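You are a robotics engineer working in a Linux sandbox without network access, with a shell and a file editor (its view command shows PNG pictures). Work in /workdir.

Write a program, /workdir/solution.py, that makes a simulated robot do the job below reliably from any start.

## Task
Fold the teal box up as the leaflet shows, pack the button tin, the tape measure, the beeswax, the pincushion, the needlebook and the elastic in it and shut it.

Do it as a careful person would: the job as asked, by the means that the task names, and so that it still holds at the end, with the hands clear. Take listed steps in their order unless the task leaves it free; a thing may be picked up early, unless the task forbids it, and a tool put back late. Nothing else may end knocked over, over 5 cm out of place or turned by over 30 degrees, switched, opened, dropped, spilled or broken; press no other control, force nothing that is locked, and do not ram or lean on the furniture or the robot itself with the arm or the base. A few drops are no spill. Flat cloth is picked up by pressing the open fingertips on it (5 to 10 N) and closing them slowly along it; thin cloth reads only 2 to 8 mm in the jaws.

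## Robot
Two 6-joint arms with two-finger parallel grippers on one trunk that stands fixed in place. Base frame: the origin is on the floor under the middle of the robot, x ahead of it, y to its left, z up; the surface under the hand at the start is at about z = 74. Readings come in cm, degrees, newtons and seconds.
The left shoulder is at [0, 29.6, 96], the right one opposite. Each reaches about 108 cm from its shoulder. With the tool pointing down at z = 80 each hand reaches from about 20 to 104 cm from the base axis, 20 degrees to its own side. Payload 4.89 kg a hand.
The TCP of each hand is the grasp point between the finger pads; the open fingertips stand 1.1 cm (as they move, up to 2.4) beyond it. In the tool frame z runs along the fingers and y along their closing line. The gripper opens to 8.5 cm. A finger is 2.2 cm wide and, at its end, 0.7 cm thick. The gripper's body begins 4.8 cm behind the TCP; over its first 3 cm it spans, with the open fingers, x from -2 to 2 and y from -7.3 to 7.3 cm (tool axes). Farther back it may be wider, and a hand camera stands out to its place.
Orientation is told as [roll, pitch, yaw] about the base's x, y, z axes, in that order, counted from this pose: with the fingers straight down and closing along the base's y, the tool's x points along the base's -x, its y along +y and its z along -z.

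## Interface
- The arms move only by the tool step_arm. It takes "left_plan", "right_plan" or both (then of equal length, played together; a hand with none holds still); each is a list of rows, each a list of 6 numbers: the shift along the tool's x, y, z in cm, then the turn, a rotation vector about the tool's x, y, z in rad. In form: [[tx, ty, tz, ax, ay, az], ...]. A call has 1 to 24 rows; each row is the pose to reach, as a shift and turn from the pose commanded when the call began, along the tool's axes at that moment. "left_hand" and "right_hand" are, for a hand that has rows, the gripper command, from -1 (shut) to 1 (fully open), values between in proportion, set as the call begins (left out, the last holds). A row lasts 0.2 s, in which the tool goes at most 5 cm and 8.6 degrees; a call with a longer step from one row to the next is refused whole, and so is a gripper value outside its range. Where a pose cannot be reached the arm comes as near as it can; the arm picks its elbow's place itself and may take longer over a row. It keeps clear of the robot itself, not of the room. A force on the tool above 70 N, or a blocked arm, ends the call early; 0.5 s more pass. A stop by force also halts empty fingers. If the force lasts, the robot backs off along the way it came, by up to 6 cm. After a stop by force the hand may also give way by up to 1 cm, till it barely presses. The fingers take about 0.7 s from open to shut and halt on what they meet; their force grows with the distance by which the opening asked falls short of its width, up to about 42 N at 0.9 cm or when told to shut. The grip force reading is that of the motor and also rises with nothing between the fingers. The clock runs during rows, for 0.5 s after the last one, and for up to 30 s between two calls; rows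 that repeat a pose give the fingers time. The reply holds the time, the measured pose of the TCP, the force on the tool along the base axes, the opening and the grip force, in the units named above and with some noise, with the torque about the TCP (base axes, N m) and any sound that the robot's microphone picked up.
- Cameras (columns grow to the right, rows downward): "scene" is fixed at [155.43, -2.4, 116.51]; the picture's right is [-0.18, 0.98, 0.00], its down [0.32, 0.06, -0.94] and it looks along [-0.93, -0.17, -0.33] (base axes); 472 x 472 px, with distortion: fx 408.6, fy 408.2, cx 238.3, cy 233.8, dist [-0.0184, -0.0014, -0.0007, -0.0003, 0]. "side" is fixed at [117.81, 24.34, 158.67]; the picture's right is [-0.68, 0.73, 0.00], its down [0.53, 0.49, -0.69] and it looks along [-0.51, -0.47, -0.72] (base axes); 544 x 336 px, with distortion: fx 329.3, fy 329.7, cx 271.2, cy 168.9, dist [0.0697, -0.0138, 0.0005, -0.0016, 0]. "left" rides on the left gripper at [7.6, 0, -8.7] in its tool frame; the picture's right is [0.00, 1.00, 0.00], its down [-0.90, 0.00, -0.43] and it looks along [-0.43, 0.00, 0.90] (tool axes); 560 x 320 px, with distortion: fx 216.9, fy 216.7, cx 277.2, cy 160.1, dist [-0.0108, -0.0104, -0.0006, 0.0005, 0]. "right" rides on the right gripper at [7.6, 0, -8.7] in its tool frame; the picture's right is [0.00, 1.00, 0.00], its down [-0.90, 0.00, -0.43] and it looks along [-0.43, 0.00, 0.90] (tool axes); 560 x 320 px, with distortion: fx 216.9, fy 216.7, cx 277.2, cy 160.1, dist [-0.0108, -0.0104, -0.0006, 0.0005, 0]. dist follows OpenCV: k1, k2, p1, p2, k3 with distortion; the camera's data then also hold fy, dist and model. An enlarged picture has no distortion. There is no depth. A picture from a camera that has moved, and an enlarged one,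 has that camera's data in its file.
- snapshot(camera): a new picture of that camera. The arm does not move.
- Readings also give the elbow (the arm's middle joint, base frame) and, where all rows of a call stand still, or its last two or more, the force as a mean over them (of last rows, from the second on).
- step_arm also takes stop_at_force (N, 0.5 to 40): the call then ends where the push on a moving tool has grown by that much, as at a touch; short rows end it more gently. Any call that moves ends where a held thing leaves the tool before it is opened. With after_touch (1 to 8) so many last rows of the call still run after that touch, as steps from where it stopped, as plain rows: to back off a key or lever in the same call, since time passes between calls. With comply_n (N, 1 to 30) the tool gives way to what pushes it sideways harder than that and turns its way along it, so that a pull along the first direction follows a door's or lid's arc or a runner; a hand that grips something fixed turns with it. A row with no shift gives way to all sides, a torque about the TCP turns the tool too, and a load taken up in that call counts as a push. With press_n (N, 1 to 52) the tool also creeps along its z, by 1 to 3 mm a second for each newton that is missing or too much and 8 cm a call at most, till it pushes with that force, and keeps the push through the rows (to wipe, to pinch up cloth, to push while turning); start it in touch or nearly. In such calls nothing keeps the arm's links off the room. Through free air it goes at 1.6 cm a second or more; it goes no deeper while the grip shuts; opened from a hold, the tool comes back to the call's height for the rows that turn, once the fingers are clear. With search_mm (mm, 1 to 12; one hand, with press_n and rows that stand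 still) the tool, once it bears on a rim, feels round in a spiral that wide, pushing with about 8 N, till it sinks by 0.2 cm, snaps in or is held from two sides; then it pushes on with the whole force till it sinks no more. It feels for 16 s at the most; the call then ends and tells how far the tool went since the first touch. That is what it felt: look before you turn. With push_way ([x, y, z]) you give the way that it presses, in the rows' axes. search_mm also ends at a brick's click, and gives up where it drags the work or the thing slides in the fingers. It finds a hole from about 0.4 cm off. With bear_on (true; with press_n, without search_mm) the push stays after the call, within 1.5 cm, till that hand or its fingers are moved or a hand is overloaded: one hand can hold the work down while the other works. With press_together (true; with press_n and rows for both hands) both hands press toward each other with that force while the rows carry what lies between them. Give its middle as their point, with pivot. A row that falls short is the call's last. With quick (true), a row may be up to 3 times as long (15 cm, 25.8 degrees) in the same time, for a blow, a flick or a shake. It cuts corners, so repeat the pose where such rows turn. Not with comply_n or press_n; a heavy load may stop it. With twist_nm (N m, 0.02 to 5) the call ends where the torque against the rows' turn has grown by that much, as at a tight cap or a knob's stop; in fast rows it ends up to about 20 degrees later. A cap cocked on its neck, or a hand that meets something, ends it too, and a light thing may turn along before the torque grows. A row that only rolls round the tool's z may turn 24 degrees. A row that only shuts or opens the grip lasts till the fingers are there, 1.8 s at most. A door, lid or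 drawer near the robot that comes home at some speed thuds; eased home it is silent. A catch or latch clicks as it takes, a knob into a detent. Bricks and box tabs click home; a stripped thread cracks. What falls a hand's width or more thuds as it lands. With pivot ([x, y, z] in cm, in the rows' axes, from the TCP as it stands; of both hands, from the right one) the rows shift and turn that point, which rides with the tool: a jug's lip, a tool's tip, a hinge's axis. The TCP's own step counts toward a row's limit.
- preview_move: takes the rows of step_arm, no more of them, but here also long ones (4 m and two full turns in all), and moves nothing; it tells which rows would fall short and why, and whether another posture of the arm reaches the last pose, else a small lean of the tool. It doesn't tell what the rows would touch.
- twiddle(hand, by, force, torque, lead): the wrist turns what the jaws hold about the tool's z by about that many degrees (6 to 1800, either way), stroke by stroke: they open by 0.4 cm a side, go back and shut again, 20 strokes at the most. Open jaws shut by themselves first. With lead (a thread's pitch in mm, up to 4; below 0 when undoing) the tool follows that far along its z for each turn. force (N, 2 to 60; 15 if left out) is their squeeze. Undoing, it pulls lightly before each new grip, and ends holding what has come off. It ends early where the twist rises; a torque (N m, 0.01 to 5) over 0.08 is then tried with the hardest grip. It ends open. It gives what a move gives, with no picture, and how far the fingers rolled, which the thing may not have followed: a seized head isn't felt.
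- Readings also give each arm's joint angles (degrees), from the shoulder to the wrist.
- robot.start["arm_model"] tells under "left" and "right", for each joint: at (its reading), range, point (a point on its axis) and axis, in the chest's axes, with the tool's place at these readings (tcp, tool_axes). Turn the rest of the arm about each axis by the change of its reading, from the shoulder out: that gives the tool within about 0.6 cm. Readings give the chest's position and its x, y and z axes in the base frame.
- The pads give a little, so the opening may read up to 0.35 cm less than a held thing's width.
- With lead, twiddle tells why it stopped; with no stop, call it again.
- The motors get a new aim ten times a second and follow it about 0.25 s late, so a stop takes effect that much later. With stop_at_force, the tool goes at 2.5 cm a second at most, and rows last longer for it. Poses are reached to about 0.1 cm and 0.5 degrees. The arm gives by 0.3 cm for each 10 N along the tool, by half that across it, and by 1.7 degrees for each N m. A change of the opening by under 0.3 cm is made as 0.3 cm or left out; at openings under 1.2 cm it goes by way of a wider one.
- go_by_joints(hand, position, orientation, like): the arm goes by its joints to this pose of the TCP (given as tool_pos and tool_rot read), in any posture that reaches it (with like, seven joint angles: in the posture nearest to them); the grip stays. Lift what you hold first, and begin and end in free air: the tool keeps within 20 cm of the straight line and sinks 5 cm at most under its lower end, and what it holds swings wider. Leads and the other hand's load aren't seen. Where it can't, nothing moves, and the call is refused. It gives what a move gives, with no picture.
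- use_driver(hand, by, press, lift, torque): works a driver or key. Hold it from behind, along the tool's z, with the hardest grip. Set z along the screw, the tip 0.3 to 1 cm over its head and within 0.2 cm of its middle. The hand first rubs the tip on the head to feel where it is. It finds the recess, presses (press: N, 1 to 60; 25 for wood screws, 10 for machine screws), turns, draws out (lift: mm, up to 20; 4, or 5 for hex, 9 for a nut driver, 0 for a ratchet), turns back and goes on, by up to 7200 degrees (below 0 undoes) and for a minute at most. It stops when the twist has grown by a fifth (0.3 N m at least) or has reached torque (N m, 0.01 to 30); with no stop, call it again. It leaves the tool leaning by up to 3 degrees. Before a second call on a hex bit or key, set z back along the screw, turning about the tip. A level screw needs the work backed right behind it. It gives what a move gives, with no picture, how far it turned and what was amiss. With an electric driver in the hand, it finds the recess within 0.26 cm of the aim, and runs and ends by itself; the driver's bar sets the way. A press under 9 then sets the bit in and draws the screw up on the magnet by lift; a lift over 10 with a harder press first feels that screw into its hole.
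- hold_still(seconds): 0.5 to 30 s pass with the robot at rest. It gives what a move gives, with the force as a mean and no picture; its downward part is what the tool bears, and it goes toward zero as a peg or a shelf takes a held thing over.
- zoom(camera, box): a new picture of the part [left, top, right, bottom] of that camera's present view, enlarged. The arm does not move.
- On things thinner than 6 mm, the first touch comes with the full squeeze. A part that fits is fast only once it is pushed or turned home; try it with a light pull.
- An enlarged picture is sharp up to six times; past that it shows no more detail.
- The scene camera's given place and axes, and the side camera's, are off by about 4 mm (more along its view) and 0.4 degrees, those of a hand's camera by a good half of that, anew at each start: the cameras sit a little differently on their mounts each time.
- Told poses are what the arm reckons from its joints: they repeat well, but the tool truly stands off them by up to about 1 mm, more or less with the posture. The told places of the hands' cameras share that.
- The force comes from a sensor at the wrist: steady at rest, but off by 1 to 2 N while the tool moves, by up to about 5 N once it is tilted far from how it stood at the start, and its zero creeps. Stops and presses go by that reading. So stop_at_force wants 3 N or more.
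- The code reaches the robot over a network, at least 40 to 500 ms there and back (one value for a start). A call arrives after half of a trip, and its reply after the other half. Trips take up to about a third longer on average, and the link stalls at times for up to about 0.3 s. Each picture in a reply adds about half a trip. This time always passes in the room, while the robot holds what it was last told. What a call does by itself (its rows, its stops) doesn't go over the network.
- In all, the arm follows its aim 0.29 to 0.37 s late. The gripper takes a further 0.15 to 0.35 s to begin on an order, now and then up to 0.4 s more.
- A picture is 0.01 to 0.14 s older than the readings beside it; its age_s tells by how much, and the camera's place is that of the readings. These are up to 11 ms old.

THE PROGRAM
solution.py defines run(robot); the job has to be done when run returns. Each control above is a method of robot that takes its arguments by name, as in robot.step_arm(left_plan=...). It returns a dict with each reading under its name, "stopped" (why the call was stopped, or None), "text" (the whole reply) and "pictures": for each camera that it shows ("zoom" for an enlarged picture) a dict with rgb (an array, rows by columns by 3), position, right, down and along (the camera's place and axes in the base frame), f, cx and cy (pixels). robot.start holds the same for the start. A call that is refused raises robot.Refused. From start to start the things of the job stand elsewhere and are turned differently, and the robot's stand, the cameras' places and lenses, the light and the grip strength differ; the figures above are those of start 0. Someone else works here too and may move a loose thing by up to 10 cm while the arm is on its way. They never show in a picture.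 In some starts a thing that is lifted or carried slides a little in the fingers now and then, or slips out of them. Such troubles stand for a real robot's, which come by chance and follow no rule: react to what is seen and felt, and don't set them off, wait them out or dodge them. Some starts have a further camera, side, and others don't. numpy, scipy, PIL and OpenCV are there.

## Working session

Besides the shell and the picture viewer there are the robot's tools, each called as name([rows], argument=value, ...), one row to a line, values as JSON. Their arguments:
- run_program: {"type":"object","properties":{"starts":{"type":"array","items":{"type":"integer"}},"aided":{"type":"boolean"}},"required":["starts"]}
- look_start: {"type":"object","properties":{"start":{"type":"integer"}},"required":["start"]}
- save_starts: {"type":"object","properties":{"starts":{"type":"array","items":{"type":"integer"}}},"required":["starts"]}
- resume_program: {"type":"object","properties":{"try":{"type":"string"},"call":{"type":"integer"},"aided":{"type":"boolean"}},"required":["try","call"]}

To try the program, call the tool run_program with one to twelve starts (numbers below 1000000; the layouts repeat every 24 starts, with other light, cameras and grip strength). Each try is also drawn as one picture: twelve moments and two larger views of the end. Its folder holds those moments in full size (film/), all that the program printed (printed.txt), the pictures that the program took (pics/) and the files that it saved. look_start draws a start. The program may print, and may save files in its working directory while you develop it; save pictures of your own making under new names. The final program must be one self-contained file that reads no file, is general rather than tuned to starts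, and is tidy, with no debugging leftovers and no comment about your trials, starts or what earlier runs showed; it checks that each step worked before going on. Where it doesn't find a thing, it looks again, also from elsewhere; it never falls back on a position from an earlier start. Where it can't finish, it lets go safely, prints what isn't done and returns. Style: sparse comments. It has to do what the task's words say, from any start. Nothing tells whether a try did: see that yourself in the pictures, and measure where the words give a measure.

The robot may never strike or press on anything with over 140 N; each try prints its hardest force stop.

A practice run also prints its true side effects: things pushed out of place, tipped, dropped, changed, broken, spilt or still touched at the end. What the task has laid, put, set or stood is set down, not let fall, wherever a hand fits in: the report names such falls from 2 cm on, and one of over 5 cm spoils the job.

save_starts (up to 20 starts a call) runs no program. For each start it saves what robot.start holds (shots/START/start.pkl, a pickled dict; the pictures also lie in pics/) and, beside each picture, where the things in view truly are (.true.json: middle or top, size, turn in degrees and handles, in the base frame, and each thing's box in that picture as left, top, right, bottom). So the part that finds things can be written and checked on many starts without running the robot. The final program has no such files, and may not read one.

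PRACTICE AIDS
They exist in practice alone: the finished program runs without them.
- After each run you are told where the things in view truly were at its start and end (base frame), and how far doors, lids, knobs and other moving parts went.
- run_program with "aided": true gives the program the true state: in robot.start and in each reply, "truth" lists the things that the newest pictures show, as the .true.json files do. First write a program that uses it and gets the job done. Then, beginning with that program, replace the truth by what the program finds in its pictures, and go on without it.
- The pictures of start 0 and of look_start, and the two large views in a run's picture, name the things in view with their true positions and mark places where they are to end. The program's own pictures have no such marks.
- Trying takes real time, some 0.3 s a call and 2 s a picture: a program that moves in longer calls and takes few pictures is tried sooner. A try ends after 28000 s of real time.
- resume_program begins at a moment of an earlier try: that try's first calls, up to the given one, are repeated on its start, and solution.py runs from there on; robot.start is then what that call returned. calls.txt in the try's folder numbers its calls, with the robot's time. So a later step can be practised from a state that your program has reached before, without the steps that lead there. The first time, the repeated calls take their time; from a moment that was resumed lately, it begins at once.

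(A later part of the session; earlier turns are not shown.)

run_program(starts=[2412,2409,2408,2416,8,6,17,14,0,21], aided=true)

```text
start 2412: the program ran to its end; ended at 572 s after 236 calls; force stops 0; side effects: kit box lid is still touched; picture: runs/068_start2412/film.png
truly, at the start (base frame, cm): teal box middle [61.9, -18.3, 74.3], turned 67.0 degrees; button tin middle [102.0, -31.0, 75.9], turned 180.0 degrees; teal box inside top [61.7, -18.3, 74.4], turned 67.0 degrees; tape measure middle [93.0, -22.0, 75.8], turned 180.0 degrees; beeswax middle [102.0, -13.0, 75.8], turned 180.0 degrees; pincushion middle [93.0, -31.0, 75.9], turned 180.0 degrees; needlebook middle [102.0, -22.1, 75.8], turned -176.0 degrees; elastic middle [93.0, -13.0, 75.8], turned 177.0 degrees; helicopter leaflet middle [48.0, -48.9, 87.3], turned 0.0 degrees; teal box right lid wing middle [45.4, 0.7, 74.3], turned to 0.0 degrees (shut 90.0, open 0.0); teal box right back ear middle [56.2, -2.7, 74.3], turned to 0.0 degrees (shut 90.0, open 0.0); teal box left side middle [57.2, -29.7, 74.3], turned to 0.0 degrees (shut 90.0, open 0.0); teal box left front ear middle [67.6, -34.0, 74.3], turned to -0.0 degrees (shut 90.0, open 0.0); teal box left back ear middle [46.8, -25.4, 74.3], turned to 0.0 degrees (shut 90.0, open 0.0); teal box right side middle [66.6, -7.0, 74.3], turned to 0.0 degrees (shut 90.0, open 0.0); teal box front wall middle [72.3, -22.7, 74.3], turned to -0.0 degrees (shut 90.0, open 0.0)
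truly, at the end (base frame, cm): teal box middle [59.1, -6.8, 77.9], turned 91.0 degrees; button tin middle [102.0, -31.0, 75.9], turned 180.0 degrees; teal box inside top [58.9, -6.8, 77.9], turned 91.0 degrees; tape measure middle [93.0, -22.0, 75.8], turned 180.0 degrees; beeswax middle [102.0, -13.0, 75.8], turned 180.0 degrees; pincushion middle [93.0, -31.0, 75.9], turned 180.0 degrees; needlebook middle [102.0, -22.1, 75.8], turned -176.0 degrees; elastic middle [93.0, -13.0, 75.8], turned 177.0 degrees; teal box lid middle [37.7, -6.9, 74.3], turned to 0.0 degrees (shut 90.0, open 0.0); teal box left lid wing middle [37.5, -15.9, 76.3], turned to 96.8 degrees (shut 90.0, open 0.0); teal box back wall middle [48.5, -6.8, 74.3], turned to 24.5 degrees (shut 90.0, open 0.0); teal box left back ear middle [50.4, -13.6, 76.8], turned to 89.3 degrees (shut 90.0, open 0.0); teal box lid flap middle [28.2, -7.0, 75.9], turned to 48.7 degrees (shut 90.0, open 0.0); teal box right lid wing middle [37.3, 2.1, 76.3], turned to 94.0 degrees (shut 90.0, open 0.0); teal box right back ear middle [50.3, -0.1, 76.8], turned to 88.0 degrees (shut 90.0, open 0.0); teal box left side middle [58.1, -16.4, 80.3], turned to 89.3 degrees (shut 90.0, open 0.0)
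truly, parts that move: teal box right lid wing turns from 90 (shut) to 0 (open) degrees: 0 at the start, -1.8 to 163 on the way, 94 at the end; teal box right back ear turns from 90 (shut) to 0 (open) degrees: 0 at the start, -64.6 to 167.5 on the way, 88 at the end; teal box left side turns from 90 (shut) to 0 (open) degrees: 0 at the start, 0 to 152 on the way, 89.3 at the end; teal box left front ear turns from 90 (shut) to 0 (open) degrees: -0 at the start, -48.3 to 169.1 on the way, 89.6 at the end; teal box left back ear turns from 90 (shut) to 0 (open) degrees: 0 at the start, -48.3 to 169.3 on the way, 89.3 at the end; teal box right side turns from 90 (shut) to 0 (open) degrees: 0 at the start, -1.2 to 156.7 on the way, 90 at the end; teal box front wall turns from 90 (shut) to 0 (open) degrees: -0 at the start, -0 to 90.5 on the way, 89.5 at the end; teal box back wall turns from 90 (shut) to 0 (open) degrees: -0 at the start, -0 to 86.1 on the way, 24.5 at the end
END

start 2409: the program ran to its end; ended at 568 s after 218 calls; force stops 0; side effects: kit box lid is still touched; picture: runs/068_start2409/film.png
truly, at the start (base frame, cm): teal box middle [61.5, -12.3, 74.3], turned 75.0 degrees; button tin middle [102.0, -31.0, 75.9], turned -180.0 degrees; teal box inside top [61.4, -12.2, 74.4], turned 75.0 degrees; tape measure middle [93.0, -22.0, 75.8], turned -180.0 degrees; beeswax middle [102.0, -13.0, 75.8], turned -180.0 degrees; pincushion middle [93.0, -31.0, 75.9], turned -180.0 degrees; needlebook middle [102.0, -22.0, 75.8], turned -176.0 degrees; elastic middle [93.0, -13.0, 75.8], turned 177.0 degrees; helicopter leaflet middle [48.0, -48.9, 87.3], turned 0.0 degrees; teal box right back ear middle [53.9, 2.5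, 74.3], turned to 0.0 degrees (shut 90.0, open 0.0); teal box right side middle [64.8, -0.4, 74.3], turned to -0.0 degrees (shut 90.0, open 0.0); teal box right lid wing middle [42.8, 4.5, 74.3], turned to 0.0 degrees (shut 90.0, open 0.0); teal box back wall middle [50.6, -9.3, 74.3], turned to -0.0 degrees (shut 90.0, open 0.0); teal box lid middle [40.2, -6.5, 74.3], turned to -0.0 degrees (shut 90.0, open 0.0); lower rotor middle [62.5, -62.3, 74.7], turned 0.0 degrees; teal box right front ear middle [75.6, -3.4, 74.3], turned to -0.0 degrees (shut 90.0, open 0.0)
truly, at the end (base frame, cm): teal box middle [59.1, -6.9, 78.0], turned 91.0 degrees; button tin middle [102.0, -31.0, 75.9], turned -180.0 degrees; teal box inside top [58.9, -7.0, 78.1], turned 91.0 degrees; tape measure middle [93.0, -22.0, 75.8], turned -180.0 degrees; beeswax middle [102.0, -13.0, 75.8], turned -180.0 degrees; pincushion middle [93.0, -31.0, 75.9], turned -180.0 degrees; needlebook middle [102.0, -22.0, 75.8], turned -176.0 degrees; elastic middle [93.0, -13.0, 75.8], turned 177.0 degrees; teal box lid middle [37.8, -7.2, 74.3], turned to 0.0 degrees (shut 90.0, open 0.0); teal box left lid wing middle [37.6, -16.2, 76.3], turned to 98.4 degrees (shut 90.0, open 0.0); teal box back wall middle [48.6, -7.1, 74.3], turned to 25.6 degrees (shut 90.0, open 0.0); teal box left back ear middle [50.5, -13.8, 76.8], turned to 88.4 degrees (shut 90.0, open 0.0); teal box lid flap middle [28.2, -7.4, 75.9], turned to 48.5 degrees (shut 90.0, open 0.0); teal box right lid wing middle [37.4, 1.7, 76.3], turned to 95.9 degrees (shut 90.0, open 0.0); teal box right back ear middle [50.3, -0.3, 76.8], turned to 89.0 degrees (shut 90.0, open 0.0); teal box left side middle [58.1, -16.6, 80.4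], turned to 89.8 degrees (shut 90.0, open 0.0)
truly, parts that move: teal box right back ear turns from 90 (shut) to 0 (open) degrees: 0 at the start, -50.1 to 165.5 on the way, 89 at the end; teal box right side turns from 90 (shut) to 0 (open) degrees: -0 at the start, -1.9 to 152.5 on the way, 89 at the end; teal box right lid wing turns from 90 (shut) to 0 (open) degrees: 0 at the start, -3.5 to 165.4 on the way, 95.9 at the end; teal box back wall turns from 90 (shut) to 0 (open) degrees: -0 at the start, -0 to 87.1 on the way, 25.6 at the end; teal box lid turns from 90 (shut) to 0 (open) degrees: -0 at the start, -0 to 0.7 on the way, 0 at the end; teal box right front ear turns from 90 (shut) to 0 (open) degrees: -0 at the start, -50.1 to 169.8 on the way, 89.6 at the end; teal box front wall turns from 90 (shut) to 0 (open) degrees: -0 at the start, -0 to 90.6 on the way, 89.5 at the end; teal box left front ear turns from 90 (shut) to 0 (open) degrees: -0 at the start, -53.2 to 168.5 on the way, 89.6 at the end
END

start 2408: the program ran to its end; ended at 532 s after 224 calls; force stops 0; side effects: kit box lid is still touched; picture: runs/068_start2408/film.png
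truly, at the start (base frame, cm): teal box middle [68.4, -23.3, 74.3], turned 80.0 degrees; button tin middle [107.0, -36.0, 75.9], turned -180.0 degrees; teal box inside top [68.2, -23.3, 74.4], turned 80.0 degrees; tape measure middle [98.0, -27.0, 75.8], turned -180.0 degrees; beeswax middle [107.0, -18.0, 75.8], turned -180.0 degrees; pincushion middle [98.0, -36.0, 75.9], turned -180.0 degrees; needlebook middle [107.0, -27.0, 75.8], turned -176.0 degrees; elastic middle [98.0, -18.0, 75.8], turned 177.0 degrees; teal box right back ear middle [59.5, -9.2, 74.3], turned to 0.0 degrees (shut 90.0, open 0.0); teal box right lid wing middle [48.3, -8.2, 74.3], turned to 0.0 degrees (shut 90.0, open 0.0); teal box left lid wing middle [44.3, -30.4, 74.3], turned to 0.0 degrees (shut 90.0, open 0.0); helicopter leaflet middle [53.0, -53.9, 87.3], turned 0.0 degrees; teal box left back ear middle [55.1, -33.4, 74.3], turned to 0.0 degrees (shut 90.0, open 0.0); teal box lid middle [46.6, -19.4, 74.3], turned to 0.0 degrees (shut 90.0, open 0.0); teal box back wall middle [57.3, -21.3, 74.3], turned to -0.0 degrees (shut 90.0, open 0.0); teal box right side middle [70.6, -11.2, 74.3], turned to 0.0 degrees (shut 90.0, open 0.0)
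truly, at the end (base frame, cm): teal box middle [61.2, -12.1, 77.8], turned 90.0 degrees; button tin middle [107.0, -36.0, 75.9], turned -180.0 degrees; teal box inside top [61.0, -12.1, 77.9], turned 90.0 degrees; tape measure middle [98.0, -27.0, 75.8], turned -180.0 degrees; beeswax middle [107.0, -18.0, 75.8], turned -180.0 degrees; pincushion middle [98.0, -36.0, 75.9], turned -180.0 degrees; needlebook middle [107.0, -27.0, 75.8], turned -176.0 degrees; elastic middle [98.0, -18.0, 75.8], turned 177.0 degrees; teal box lid middle [39.9, -12.2, 74.3], turned to 0.0 degrees (shut 90.0, open 0.0); teal box left lid wing middle [39.6, -21.1, 76.3], turned to 97.4 degrees (shut 90.0, open 0.0); teal box back wall middle [50.7, -12.2, 74.3], turned to 24.2 degrees (shut 90.0, open 0.0); teal box left back ear middle [52.5, -18.9, 76.8], turned to 87.8 degrees (shut 90.0, open 0.0); teal box lid flap middle [30.3, -12.2, 75.9], turned to 49.4 degrees (shut 90.0, open 0.0); teal box right lid wing middle [39.5, -3.2, 76.3], turned to 96.1 degrees (shut 90.0, open 0.0); teal box right back ear middle [52.4, -5.4, 76.8], turned to 88.0 degrees (shut 90.0, open 0.0); teal box left side middle [60.2, -21.8, 80.3], turned to 89.3 degrees (shut 90.0, open 0.0)
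truly, parts that move: teal box right back ear turns from 90 (shut) to 0 (open) degrees: 0 at the start, -44.2 to 167.1 on the way, 88 at the end; teal box right lid wing turns from 90 (shut) to 0 (open) degrees: 0 at the start, -3.9 to 166.9 on the way, 96.1 at the end; teal box left lid wing turns from 90 (shut) to 0 (open) degrees: 0 at the start, 0 to 168.8 on the way, 97.4 at the end; teal box left back ear turns from 90 (shut) to 0 (open) degrees: 0 at the start, -61.8 to 167.2 on the way, 87.8 at the end; teal box lid turns from 90 (shut) to 0 (open) degrees: 0 at the start, 0 to 0.1 on the way, 0 at the end; teal box back wall turns from 90 (shut) to 0 (open) degrees: -0 at the start, -0 to 86.1 on the way, 24.2 at the end; teal box right side turns from 90 (shut) to 0 (open) degrees: 0 at the start, -2.1 to 150.9 on the way, 88.9 at the end; teal box right front ear turns from 90 (shut) to 0 (open) degrees: -0 at the start, -44.2 to 166.5 on the way, 89.6 at the end
END

start 2416: the program ran to its end; ended at 603 s after 227 calls; force stops 0; side effects: kit box lid is still touched; picture: runs/068_start2416/film.png
truly, at the start (base frame, cm): teal box middle [59.9, -21.2, 74.3], turned 73.0 degrees; button tin middle [102.0, -31.0, 75.9], turned -180.0 degrees; teal box inside top [59.8, -21.2, 74.4], turned 73.0 degrees; tape measure middle [93.0, -22.0, 75.8], turned -180.0 degrees; beeswax middle [102.0, -13.0, 75.8], turned -180.0 degrees; pincushion middle [93.0, -31.0, 75.9], turned -180.0 degrees; needlebook middle [102.0, -22.0, 75.8], turned -176.0 degrees; elastic middle [93.0, -13.0, 75.8], turned 177.0 degrees; teal box right back ear middle [52.6, -6.2, 74.3], turned to 0.0 degrees (shut 90.0, open 0.0); teal box right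 lid wing middle [41.6, -4.0, 74.3], turned to 0.0 degrees (shut 90.0, open 0.0); teal box right side middle [63.4, -9.4, 74.3], turned to -0.0 degrees (shut 90.0, open 0.0); helicopter leaflet middle [48.0, -48.9, 87.3], turned 0.0 degrees; teal box left back ear middle [45.6, -29.8, 74.3], turned to 0.0 degrees (shut 90.0, open 0.0); teal box left side middle [56.4, -33.0, 74.3], turned to 0.0 degrees (shut 90.0, open 0.0); teal box back wall middle [49.1, -18.0, 74.3], turned to 0.0 degrees (shut 90.0, open 0.0); teal box left lid wing middle [35.2, -25.6, 74.3], turned to 0.0 degrees (shut 90.0, open 0.0)
truly, at the end (base frame, cm): teal box middle [59.2, -7.3, 77.8], turned 91.0 degrees; button tin middle [102.0, -31.0, 75.9], turned -180.0 degrees; teal box inside top [59.0, -7.3, 77.9], turned 91.0 degrees; tape measure middle [93.0, -22.0, 75.8], turned -180.0 degrees; beeswax middle [102.0, -13.0, 75.8], turned -180.0 degrees; pincushion middle [93.0, -31.0, 75.9], turned -180.0 degrees; needlebook middle [102.0, -22.0, 75.8], turned -176.0 degrees; elastic middle [93.0, -13.0, 75.8], turned 177.0 degrees; teal box lid middle [37.8, -7.7, 74.3], turned to 0.0 degrees (shut 90.0, open 0.0); teal box left lid wing middle [37.6, -16.5, 76.3], turned to 99.9 degrees (shut 90.0, open 0.0); teal box back wall middle [48.6, -7.5, 74.3], turned to 24.3 degrees (shut 90.0, open 0.0); teal box left back ear middle [50.7, -14.2, 76.9], turned to 92.5 degrees (shut 90.0, open 0.0); teal box lid flap middle [28.3, -7.9, 76.0], turned to 50.9 degrees (shut 90.0, open 0.0); teal box right lid wing middle [37.3, 1.3, 76.3], turned to 96.7 degrees (shut 90.0, open 0.0); teal box right back ear middle [50.3, -0.7, 76.8], turned to 88.2 degrees (shut 90.0, open 0.0); teal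 box left side middle [58.2, -17.0, 80.3], turned to 89.4 degrees (shut 90.0, open 0.0)
truly, parts that move: teal box right back ear turns from 90 (shut) to 0 (open) degrees: 0 at the start, -50.6 to 167.2 on the way, 88.2 at the end; teal box right lid wing turns from 90 (shut) to 0 (open) degrees: 0 at the start, -3 to 167 on the way, 96.7 at the end; teal box right side turns from 90 (shut) to 0 (open) degrees: -0 at the start, -1.8 to 152.6 on the way, 88.8 at the end; teal box left back ear turns from 90 (shut) to 0 (open) degrees: 0 at the start, -66.7 to 168.5 on the way, 92.5 at the end; teal box left side turns from 90 (shut) to 0 (open) degrees: 0 at the start, 0 to 157.4 on the way, 89.4 at the end; teal box back wall turns from 90 (shut) to 0 (open) degrees: 0 at the start, 0 to 87 on the way, 24.3 at the end; teal box left lid wing turns from 90 (shut) to 0 (open) degrees: 0 at the start, 0 to 171.8 on the way, 99.9 at the end; teal box lid turns from 90 (shut) to 0 (open) degrees: 0 at the start, 0 to 0.1 on the way, 0 at the end
END

start 8: the program ran to its end; ended at 581 s after 240 calls; force stops 0; side effects: kit box lid is still touched; picture: runs/068_start8/film.png
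truly, at the start (base frame, cm): teal box middle [68.4, -23.3, 74.3], turned 80.0 degrees; button tin middle [107.0, -36.0, 75.9], turned -180.0 degrees; teal box inside top [68.2, -23.3, 74.4], turned 80.0 degrees; tape measure middle [98.0, -27.0, 75.8], turned -180.0 degrees; beeswax middle [107.0, -18.0, 75.8], turned -180.0 degrees; pincushion middle [98.0, -36.0, 75.9], turned -180.0 degrees; needlebook middle [107.0, -27.0, 75.8], turned -176.0 degrees; elastic middle [98.0, -18.0, 75.8], turned 177.0 degrees; helicopter leaflet middle [53.0, -53.9, 87.3], turned 0.0 degrees; teal box left back ear middle [55.1, -33.4, 74.3], turned to 0.0 degrees (shut 90.0, open 0.0); teal box left side middle [66.2, -35.4, 74.3], turned to 0.0 degrees (shut 90.0, open 0.0); teal box left lid wing middle [44.3, -30.4, 74.3], turned to 0.0 degrees (shut 90.0, open 0.0); lower rotor middle [67.5, -67.3, 74.7], turned 0.0 degrees; teal box left front ear middle [77.3, -37.4, 74.3], turned to -0.0 degrees (shut 90.0, open 0.0); teal box back wall middle [57.3, -21.3, 74.3], turned to -0.0 degrees (shut 90.0, open 0.0); teal box right lid wing middle [48.3, -8.2, 74.3], turned to 0.0 degrees (shut 90.0, open 0.0)
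truly, at the end (base frame, cm): teal box middle [61.3, -12.1, 77.9], turned 90.0 degrees; button tin middle [107.0, -36.0, 75.9], turned -180.0 degrees; teal box inside top [61.1, -12.1, 78.0], turned 90.0 degrees; tape measure middle [98.0, -27.0, 75.8], turned -180.0 degrees; beeswax middle [107.0, -18.0, 75.8], turned -180.0 degrees; pincushion middle [98.0, -36.0, 75.9], turned -180.0 degrees; needlebook middle [107.0, -27.0, 75.8], turned -176.0 degrees; elastic middle [98.0, -18.0, 75.8], turned 177.0 degrees; teal box lid middle [40.0, -12.1, 74.3], turned to 0.0 degrees (shut 90.0, open 0.0); teal box left lid wing middle [39.7, -21.1, 76.3], turned to 97.2 degrees (shut 90.0, open 0.0); teal box back wall middle [50.8, -12.1, 74.3], turned to 24.7 degrees (shut 90.0, open 0.0); teal box left back ear middle [52.6, -18.9, 76.8], turned to 88.7 degrees (shut 90.0, open 0.0); teal box lid flap middle [30.4, -12.1, 75.9], turned to 48.0 degrees (shut 90.0, open 0.0); teal box right lid wing middle [39.7, -3.2, 76.3], turned to 96.3 degrees (shut 90.0, open 0.0); teal box right back ear middle [52.5, -5.4, 76.7], turned to 86.9 degrees (shut 90.0, open 0.0); teal box left side middle [60.2, -21.8, 80.3], turned to 88.9 degrees (shut 90.0, open 0.0)
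truly, parts that move: teal box left back ear turns from 90 (shut) to 0 (open) degrees: 0 at the start, -54.1 to 168 on the way, 88.7 at the end; teal box left side turns from 90 (shut) to 0 (open) degrees: 0 at the start, 0 to 153.6 on the way, 88.9 at the end; teal box left lid wing turns from 90 (shut) to 0 (open) degrees: 0 at the start, 0 to 168.4 on the way, 97.2 at the end; teal box left front ear turns from 90 (shut) to 0 (open) degrees: -0 at the start, -54.1 to 169.2 on the way, 89.6 at the end; teal box back wall turns from 90 (shut) to 0 (open) degrees: -0 at the start, -0.1 to 85.1 on the way, 24.7 at the end; teal box right lid wing turns from 90 (shut) to 0 (open) degrees: 0 at the start, -5 to 166.9 on the way, 96.3 at the end; teal box right back ear turns from 90 (shut) to 0 (open) degrees: 0 at the start, -68.7 to 168.7 on the way, 86.9 at the end; teal box right side turns from 90 (shut) to 0 (open) degrees: 0 at the start, -1.9 to 157.9 on the way, 90.7 at the end
END

start 6: the program ran to its end; ended at 545 s after 226 calls; force stops 0; side effects: kit box lid is still touched; picture: runs/068_start6/film.png
truly, at the start (base frame, cm): teal box middle [62.8, -22.0, 74.3], turned 105.0 degrees; button tin middle [102.0, -36.0, 75.9], turned -180.0 degrees; teal box inside top [62.7, -22.0, 74.4], turned 105.0 degrees; tape measure middle [93.0, -27.0, 75.8], turned -180.0 degrees; beeswax middle [102.0, -18.0, 75.8], turned -180.0 degrees; pincushion middle [93.0, -36.0, 75.9], turned -180.0 degrees; needlebook middle [102.0, -27.0, 75.8], turned -176.0 degrees; elastic middle [93.0, -18.0, 75.8], turned 177.0 degrees; helicopter leaflet middle [48.0, -53.9, 87.3], turned 0.0 degrees; teal box left lid wing middle [44.1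, -38.7, 74.3], turned to 0.0 degrees (shut 90.0, open 0.0); teal box left back ear middle [55.2, -36.8, 74.3], turned to 0.0 degrees (shut 90.0, open 0.0); teal box lid middle [41.5, -27.8, 74.3], turned to 0.0 degrees (shut 90.0, open 0.0); teal box back wall middle [51.9, -24.9, 74.3], turned to -0.0 degrees (shut 90.0, open 0.0); teal box lid flap middle [31.5, -30.5, 74.3], turned to 0.0 degrees (shut 90.0, open 0.0); teal box left side middle [66.1, -33.9, 74.3], turned to 0.0 degrees (shut 90.0, open 0.0); teal box right lid wing middle [38.2, -17.0, 74.3], turned to 0.0 degrees (shut 90.0, open 0.0)
truly, at the end (base frame, cm): teal box middle [59.2, -11.8, 77.9], turned 91.0 degrees; button tin middle [102.0, -36.0, 75.9], turned -180.0 degrees; teal box inside top [59.0, -11.8, 78.0], turned 91.0 degrees; tape measure middle [93.0, -27.0, 75.8], turned -180.0 degrees; beeswax middle [102.0, -18.0, 75.8], turned -180.0 degrees; pincushion middle [93.0, -36.0, 75.9], turned -180.0 degrees; needlebook middle [102.0, -27.0, 75.8], turned -176.0 degrees; elastic middle [93.0, -18.0, 75.8], turned 177.0 degrees; teal box lid middle [37.9, -12.1, 74.3], turned to 0.0 degrees (shut 90.0, open 0.0); teal box left lid wing middle [37.7, -20.9, 76.3], turned to 98.6 degrees (shut 90.0, open 0.0); teal box back wall middle [48.7, -11.9, 74.3], turned to 24.7 degrees (shut 90.0, open 0.0); teal box left back ear middle [50.5, -18.7, 76.8], turned to 87.7 degrees (shut 90.0, open 0.0); teal box lid flap middle [28.3, -12.2, 75.9], turned to 49.1 degrees (shut 90.0, open 0.0); teal box right lid wing middle [37.4, -3.1, 76.3], turned to 95.9 degrees (shut 90.0, open 0.0); teal box right back ear middle [50.3, -5.1, 76.8], turned to 87.4 degrees (shut 90.0, open 0.0); teal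 box left side middle [58.2, -21.5, 80.3], turned to 89.1 degrees (shut 90.0, open 0.0)
truly, parts that move: teal box left lid wing turns from 90 (shut) to 0 (open) degrees: 0 at the start, 0 to 170.6 on the way, 98.6 at the end; teal box left back ear turns from 90 (shut) to 0 (open) degrees: 0 at the start, -60.2 to 167.9 on the way, 87.7 at the end; teal box lid turns from 90 (shut) to 0 (open) degrees: 0 at the start, 0 to 0.1 on the way, 0 at the end; teal box back wall turns from 90 (shut) to 0 (open) degrees: -0 at the start, -0 to 86.9 on the way, 24.7 at the end; teal box lid flap turns from 90 (shut) to 0 (open) degrees: 0 at the start, 0 to 97.4 on the way, 49.1 at the end; teal box left side turns from 90 (shut) to 0 (open) degrees: 0 at the start, 0 to 155.4 on the way, 89.1 at the end; teal box right lid wing turns from 90 (shut) to 0 (open) degrees: 0 at the start, -3.5 to 166.5 on the way, 95.9 at the end; teal box right side turns from 90 (shut) to 0 (open) degrees: 0 at the start, -2.4 to 150.1 on the way, 88.9 at the end
END

start 17: the program ran to its end; ended at 594 s after 238 calls; force stops 0; side effects: kit box lid is still touched; picture: runs/068_start17/film.png
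truly, at the start (base frame, cm): teal box middle [60.7, 26.5, 74.3], turned 103.0 degrees; button tin middle [101.1, 43.2, 75.9], turned -135.0 degrees; teal box inside top [60.5, 26.5, 74.4], turned 103.0 degrees; tape measure middle [88.4, 43.2, 75.8], turned -135.0 degrees; beeswax middle [88.4, 55.9, 75.8], turned -135.0 degrees; pincushion middle [94.7, 36.8, 75.9], turned -135.0 degrees; needlebook middle [94.8, 49.5, 75.8], turned -131.0 degrees; elastic middle [82.0, 49.5, 75.8], turned -138.0 degrees; teal box left lid wing middle [41.4, 10.4, 74.3], turned to 0.0 degrees (shut 90.0, open 0.0); teal box left back ear middle [52.6, 12.0, 74.3], turned to 0.0 degrees (shut 90.0, open 0.0); teal box right side middle [57.9, 38.5, 74.3], turned to 0.0 degrees (shut 90.0, open 0.0); teal box right back ear middle [46.9, 35.9, 74.3], turned to 0.0 degrees (shut 90.0, open 0.0); teal box lid middle [39.2, 21.5, 74.3], turned to -0.0 degrees (shut 90.0, open 0.0); teal box back wall middle [49.7, 23.9, 74.3], turned to -0.0 degrees (shut 90.0, open 0.0); teal box right front ear middle [68.8, 41.1, 74.3], turned to -0.0 degrees (shut 90.0, open 0.0); teal box left side middle [63.5, 14.6, 74.3], turned to -0.0 degrees (shut 90.0, open 0.0)
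truly, at the end (base frame, cm): teal box middle [53.9, 26.0, 77.9], turned 134.0 degrees; button tin middle [101.1, 43.2, 75.9], turned -135.0 degrees; teal box inside top [53.8, 25.8, 78.0], turned 134.0 degrees; tape measure middle [88.4, 43.2, 75.8], turned -135.0 degrees; beeswax middle [88.4, 55.9, 75.8], turned -135.0 degrees; pincushion middle [94.7, 36.8, 75.9], turned -135.0 degrees; needlebook middle [94.8, 49.5, 75.8], turned -131.0 degrees; elastic middle [82.0, 49.5, 75.8], turned -138.0 degrees; teal box lid middle [38.6, 11.1, 74.3], turned to 0.0 degrees (shut 90.0, open 0.0); teal box left lid wing middle [44.6, 4.5, 76.3], turned to 97.0 degrees (shut 90.0, open 0.0); teal box back wall middle [46.4, 18.7, 74.3], turned to 24.8 degrees (shut 90.0, open 0.0); teal box left back ear middle [52.4, 15.0, 76.8], turned to 88.6 degrees (shut 90.0, open 0.0); teal box lid flap middle [31.7, 4.5, 75.9], turned to 48.8 degrees (shut 90.0, open 0.0); teal box right lid wing middle [32.2, 17.3, 76.3], turned to 96.9 degrees (shut 90.0, open 0.0); teal box right back ear middle [43.0, 24.7, 76.8], turned to 88.4 degrees (shut 90.0, open 0.0); teal box left side middle [59.9, 18.2, 80.3], turned to 88.8 degrees (shut 90.0, open 0.0)
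truly, parts that move: teal box left lid wing turns from 90 (shut) to 0 (open) degrees: 0 at the start, 0 to 167.8 on the way, 97 at the end; teal box left back ear turns from 90 (shut) to 0 (open) degrees: 0 at the start, -37.4 to 169.5 on the way, 88.6 at the end; teal box right side turns from 90 (shut) to 0 (open) degrees: 0 at the start, 0 to 154.1 on the way, 89.9 at the end; teal box right back ear turns from 90 (shut) to 0 (open) degrees: 0 at the start, -55.7 to 166.8 on the way, 88.4 at the end; teal box lid turns from 90 (shut) to 0 (open) degrees: -0 at the start, -0 to 0.1 on the way, 0 at the end; teal box back wall turns from 90 (shut) to 0 (open) degrees: -0 at the start, -0 to 24.8 on the way, 24.8 at the end; teal box right front ear turns from 90 (shut) to 0 (open) degrees: -0 at the start, -55.8 to 169.4 on the way, 89.6 at the end; teal box left side turns from 90 (shut) to 0 (open) degrees: -0 at the start, -0 to 149.3 on the way, 88.8 at the end
END

start 14: the program ran to its end; ended at 511 s after 217 calls; force stops 0; side effects: kit box lid is still touched; picture: runs/068_start14/film.png
truly, at the start (base frame, cm): teal box middle [64.0, -13.4, 74.3], turned 78.0 degrees; button tin middle [102.0, -31.0, 75.9], turned -180.0 degrees; teal box inside top [63.9, -13.4, 74.4], turned 78.0 degrees; tape measure middle [93.0, -22.0, 75.8], turned -180.0 degrees; beeswax middle [102.0, -13.0, 75.8], turned -180.0 degrees; pincushion middle [93.0, -31.0, 75.9], turned -180.0 degrees; needlebook middle [102.0, -22.0, 75.8], turned -176.0 degrees; elastic middle [93.0, -13.0, 75.8], turned 177.0 degrees; helicopter leaflet middle [48.0, -48.9, 87.3], turned 0.0 degrees; lower rotor middle [62.5, -62.3, 74.7], turned 0.0 degrees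; teal box right back ear middle [55.5, 0.9, 74.3], turned to 0.0 degrees (shut 90.0, open 0.0); helicopter frame middle [56.5, -68.5, 75.8], turned 0.0 degrees; teal box left side middle [61.5, -25.5, 74.3], turned to 0.0 degrees (shut 90.0, open 0.0); teal box right lid wing middle [44.4, 2.2, 74.3], turned to 0.0 degrees (shut 90.0, open 0.0); teal box right side middle [66.6, -1.4, 74.3], turned to 0.0 degrees (shut 90.0, open 0.0); teal box left back ear middle [50.5, -23.1, 74.3], turned to 0.0 degrees (shut 90.0, open 0.0)
truly, at the end (base frame, cm): teal box middle [59.6, -7.3, 77.8], turned 90.0 degrees; button tin middle [102.0, -31.0, 75.9], turned -180.0 degrees; teal box inside top [59.3, -7.3, 77.9], turned 90.0 degrees; tape measure middle [93.0, -22.0, 75.8], turned -180.0 degrees; beeswax middle [102.0, -13.0, 75.8], turned -180.0 degrees; pincushion middle [93.0, -31.0, 75.9], turned -180.0 degrees; needlebook middle [102.0, -22.0, 75.8], turned -176.0 degrees; elastic middle [93.0, -13.0, 75.8], turned 177.0 degrees; teal box lid middle [38.2, -7.3, 74.3], turned to 0.0 degrees (shut 90.0, open 0.0); teal box left lid wing middle [37.8, -16.2, 76.3], turned to 96.9 degrees (shut 90.0, open 0.0); teal box back wall middle [49.0, -7.3, 74.3], turned to 24.3 degrees (shut 90.0, open 0.0); teal box left back ear middle [50.8, -14.1, 76.8], turned to 88.3 degrees (shut 90.0, open 0.0); teal box lid flap middle [28.6, -7.3, 75.9], turned to 48.8 degrees (shut 90.0, open 0.0); teal box right lid wing middle [37.9, 1.7, 76.3], turned to 96.5 degrees (shut 90.0, open 0.0); teal box right back ear middle [50.8, -0.5, 76.8], turned to 87.3 degrees (shut 90.0, open 0.0); teal box left side middle [58.4, -17.0, 80.3], turned to 89.0 degrees (shut 90.0, open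 0.0)
truly, parts that move: teal box right back ear turns from 90 (shut) to 0 (open) degrees: 0 at the start, -45.6 to 166.6 on the way, 87.3 at the end; teal box left side turns from 90 (shut) to 0 (open) degrees: 0 at the start, 0 to 155.3 on the way, 89 at the end; teal box right lid wing turns from 90 (shut) to 0 (open) degrees: 0 at the start, -3.9 to 167.5 on the way, 96.5 at the end; teal box right side turns from 90 (shut) to 0 (open) degrees: 0 at the start, -1.6 to 151.3 on the way, 89 at the end; teal box left back ear turns from 90 (shut) to 0 (open) degrees: 0 at the start, -59.8 to 170 on the way, 88.3 at the end; teal box back wall turns from 90 (shut) to 0 (open) degrees: -0 at the start, -0.2 to 85 on the way, 24.3 at the end; teal box lid turns from 90 (shut) to 0 (open) degrees: -0 at the start, -0 to 1.3 on the way, 0 at the end; teal box lid flap turns from 90 (shut) to 0 (open) degrees: 0 at the start, 0 to 97.1 on the way, 48.8 at the end
END

start 0: the program ran to its end; ended at 596 s after 230 calls; force stops 0; side effects: kit box lid is still touched; picture: runs/068_start0/film.png
truly, at the start (base frame, cm): teal box middle [63.5, -22.9, 74.4], turned 101.0 degrees; button tin middle [102.0, -31.0, 75.9], turned 180.0 degrees; teal box inside top [63.3, -22.9, 74.5], turned 101.0 degrees; tape measure middle [93.0, -22.0, 75.8], turned 180.0 degrees; beeswax middle [102.0, -13.0, 75.8], turned 180.0 degrees; pincushion middle [93.0, -31.0, 75.9], turned 180.0 degrees; needlebook middle [102.0, -22.1, 75.8], turned -176.0 degrees; elastic middle [93.0, -13.0, 75.8], turned 177.0 degrees; helicopter leaflet middle [48.0, -48.9, 87.3], turned 0.0 degrees; lower rotor middle [62.5, -62.3, 74.7], turned 0.0 degrees; teal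 box left back ear middle [54.7, -37.1, 74.4], turned to 0.0 degrees (shut 90.0, open 0.0); helicopter frame middle [56.5, -68.5, 75.8], turned 0.0 degrees; teal box left lid wing middle [43.5, -38.2, 74.4], turned to 0.0 degrees (shut 90.0, open 0.0); teal box left side middle [65.8, -35.0, 74.4], turned to 0.0 degrees (shut 90.0, open 0.0); teal box right back ear middle [50.1, -13.0, 74.3], turned to 0.0 degrees (shut 90.0, open 0.0)
truly, at the end (base frame, cm): teal box middle [59.2, -7.4, 77.9], turned 91.0 degrees; button tin middle [102.0, -31.0, 75.9], turned 180.0 degrees; teal box inside top [59.0, -7.4, 78.0], turned 91.0 degrees; tape measure middle [93.0, -22.0, 75.8], turned 180.0 degrees; beeswax middle [102.0, -13.0, 75.8], turned 180.0 degrees; pincushion middle [93.0, -31.0, 75.9], turned 180.0 degrees; needlebook middle [102.0, -22.1, 75.8], turned -176.0 degrees; elastic middle [93.0, -13.0, 75.8], turned 177.0 degrees; teal box lid middle [37.9, -7.8, 74.3], turned to 0.0 degrees (shut 90.0, open 0.0); teal box left lid wing middle [37.7, -16.6, 76.3], turned to 99.4 degrees (shut 90.0, open 0.0); teal box back wall middle [48.7, -7.6, 74.3], turned to 24.8 degrees (shut 90.0, open 0.0); teal box left back ear middle [50.5, -14.3, 76.8], turned to 87.8 degrees (shut 90.0, open 0.0); teal box lid flap middle [28.3, -7.9, 75.9], turned to 49.3 degrees (shut 90.0, open 0.0); teal box right lid wing middle [37.4, 1.2, 76.3], turned to 95.7 degrees (shut 90.0, open 0.0); teal box right back ear middle [50.4, -0.8, 76.9], turned to 89.4 degrees (shut 90.0, open 0.0); teal box left side middle [58.2, -17.1, 80.3], turned to 89.6 degrees (shut 90.0, open 0.0)
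truly, parts that move: teal box left back ear turns from 90 (shut) to 0 (open) degrees: 0 at the start, -54.9 to 167.2 on the way, 87.8 at the end; teal box left lid wing turns from 90 (shut) to 0 (open) degrees: 0 at the start, 0 to 171.2 on the way, 99.4 at the end; teal box left side turns from 90 (shut) to 0 (open) degrees: 0 at the start, 0 to 153.8 on the way, 89.6 at the end; teal box right back ear turns from 90 (shut) to 0 (open) degrees: 0 at the start, -47.7 to 168.5 on the way, 89.4 at the end; teal box right side turns from 90 (shut) to 0 (open) degrees: 0.1 at the start, -1.1 to 151.8 on the way, 88.9 at the end; teal box right front ear turns from 90 (shut) to 0 (open) degrees: 0 at the start, -47.8 to 167.3 on the way, 89.6 at the end; teal box right lid wing turns from 90 (shut) to 0 (open) degrees: 0 at the start, -1.7 to 165.2 on the way, 95.7 at the end; teal box back wall turns from 90 (shut) to 0 (open) degrees: 0 at the start, -0.1 to 86.2 on the way, 24.8 at the end
END

start 21: the program ran to its end; ended at 528 s after 224 calls; force stops 0; side effects: kit box lid is still touched; picture: runs/068_start21/film.png
truly, at the start (base frame, cm): teal box middle [64.3, -21.3, 74.3], turned 108.0 degrees; button tin middle [102.0, -31.0, 75.9], turned -180.0 degrees; teal box inside top [64.1, -21.3, 74.5], turned 108.0 degrees; tape measure middle [93.0, -22.0, 75.8], turned -180.0 degrees; beeswax middle [102.0, -13.0, 75.8], turned -180.0 degrees; pincushion middle [93.0, -31.0, 75.9], turned -180.0 degrees; needlebook middle [102.0, -22.0, 75.8], turned -176.0 degrees; elastic middle [93.0, -13.0, 75.8], turned 177.0 degrees; helicopter leaflet middle [48.0, -48.9, 87.3], turned 0.0 degrees; teal box right side middle [60.4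, -9.6, 74.3], turned to 0.1 degrees (shut 90.0, open 0.0); teal box left lid wing middle [46.5, -39.1, 74.4], turned to 0.0 degrees (shut 90.0, open 0.0); teal box right front ear middle [71.1, -6.1, 74.3], turned to 0.1 degrees (shut 90.0, open 0.0); teal box right back ear middle [49.7, -13.2, 74.3], turned to 0.0 degrees (shut 90.0, open 0.0); teal box left back ear middle [57.5, -36.5, 74.4], turned to 0.0 degrees (shut 90.0, open 0.0); teal box lid middle [43.3, -28.3, 74.4], turned to 0.0 degrees (shut 90.0, open 0.0); teal box back wall middle [53.6, -24.9, 74.4], turned to 0.0 degrees (shut 90.0, open 0.0)
truly, at the end (base frame, cm): teal box middle [59.0, -6.9, 77.8], turned 91.0 degrees; button tin middle [102.0, -31.0, 75.9], turned -180.0 degrees; teal box inside top [58.8, -6.9, 77.9], turned 91.0 degrees; tape measure middle [93.0, -22.0, 75.8], turned -180.0 degrees; beeswax middle [102.0, -13.0, 75.8], turned -180.0 degrees; pincushion middle [93.0, -31.0, 75.9], turned -180.0 degrees; needlebook middle [102.0, -22.0, 75.8], turned -176.0 degrees; elastic middle [93.0, -13.0, 75.8], turned 177.0 degrees; teal box lid middle [37.6, -7.2, 74.3], turned to 0.0 degrees (shut 90.0, open 0.0); teal box left lid wing middle [37.4, -16.2, 76.3], turned to 96.6 degrees (shut 90.0, open 0.0); teal box back wall middle [48.4, -7.1, 74.3], turned to 24.3 degrees (shut 90.0, open 0.0); teal box left back ear middle [50.3, -13.8, 76.8], turned to 88.1 degrees (shut 90.0, open 0.0); teal box lid flap middle [28.1, -7.4, 76.0], turned to 49.6 degrees (shut 90.0, open 0.0); teal box right lid wing middle [37.1, 1.7, 76.3], turned to 95.9 degrees (shut 90.0, open 0.0); teal box right back ear middle [50.1, -0.3, 76.8], turned to 87.8 degrees (shut 90.0, open 0.0);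 teal box left side middle [58.0, -16.6, 80.3], turned to 89.1 degrees (shut 90.0, open 0.0)
truly, parts that move: teal box right side turns from 90 (shut) to 0 (open) degrees: 0.1 at the start, -0.8 to 152.3 on the way, 88.8 at the end; teal box left lid wing turns from 90 (shut) to 0 (open) degrees: 0 at the start, 0 to 168.1 on the way, 96.6 at the end; teal box right front ear turns from 90 (shut) to 0 (open) degrees: 0.1 at the start, -49.5 to 166.2 on the way, 89.6 at the end; teal box right back ear turns from 90 (shut) to 0 (open) degrees: 0 at the start, -49.4 to 165.8 on the way, 87.8 at the end; teal box left back ear turns from 90 (shut) to 0 (open) degrees: 0 at the start, -58 to 169.5 on the way, 88.1 at the end; teal box lid turns from 90 (shut) to 0 (open) degrees: 0 at the start, 0 to 0.7 on the way, 0 at the end; teal box back wall turns from 90 (shut) to 0 (open) degrees: 0 at the start, -0.1 to 85.7 on the way, 24.3 at the end; teal box front wall turns from 90 (shut) to 0 (open) degrees: -0 at the start, -0 to 90.5 on the way, 89.5 at the end
END
```

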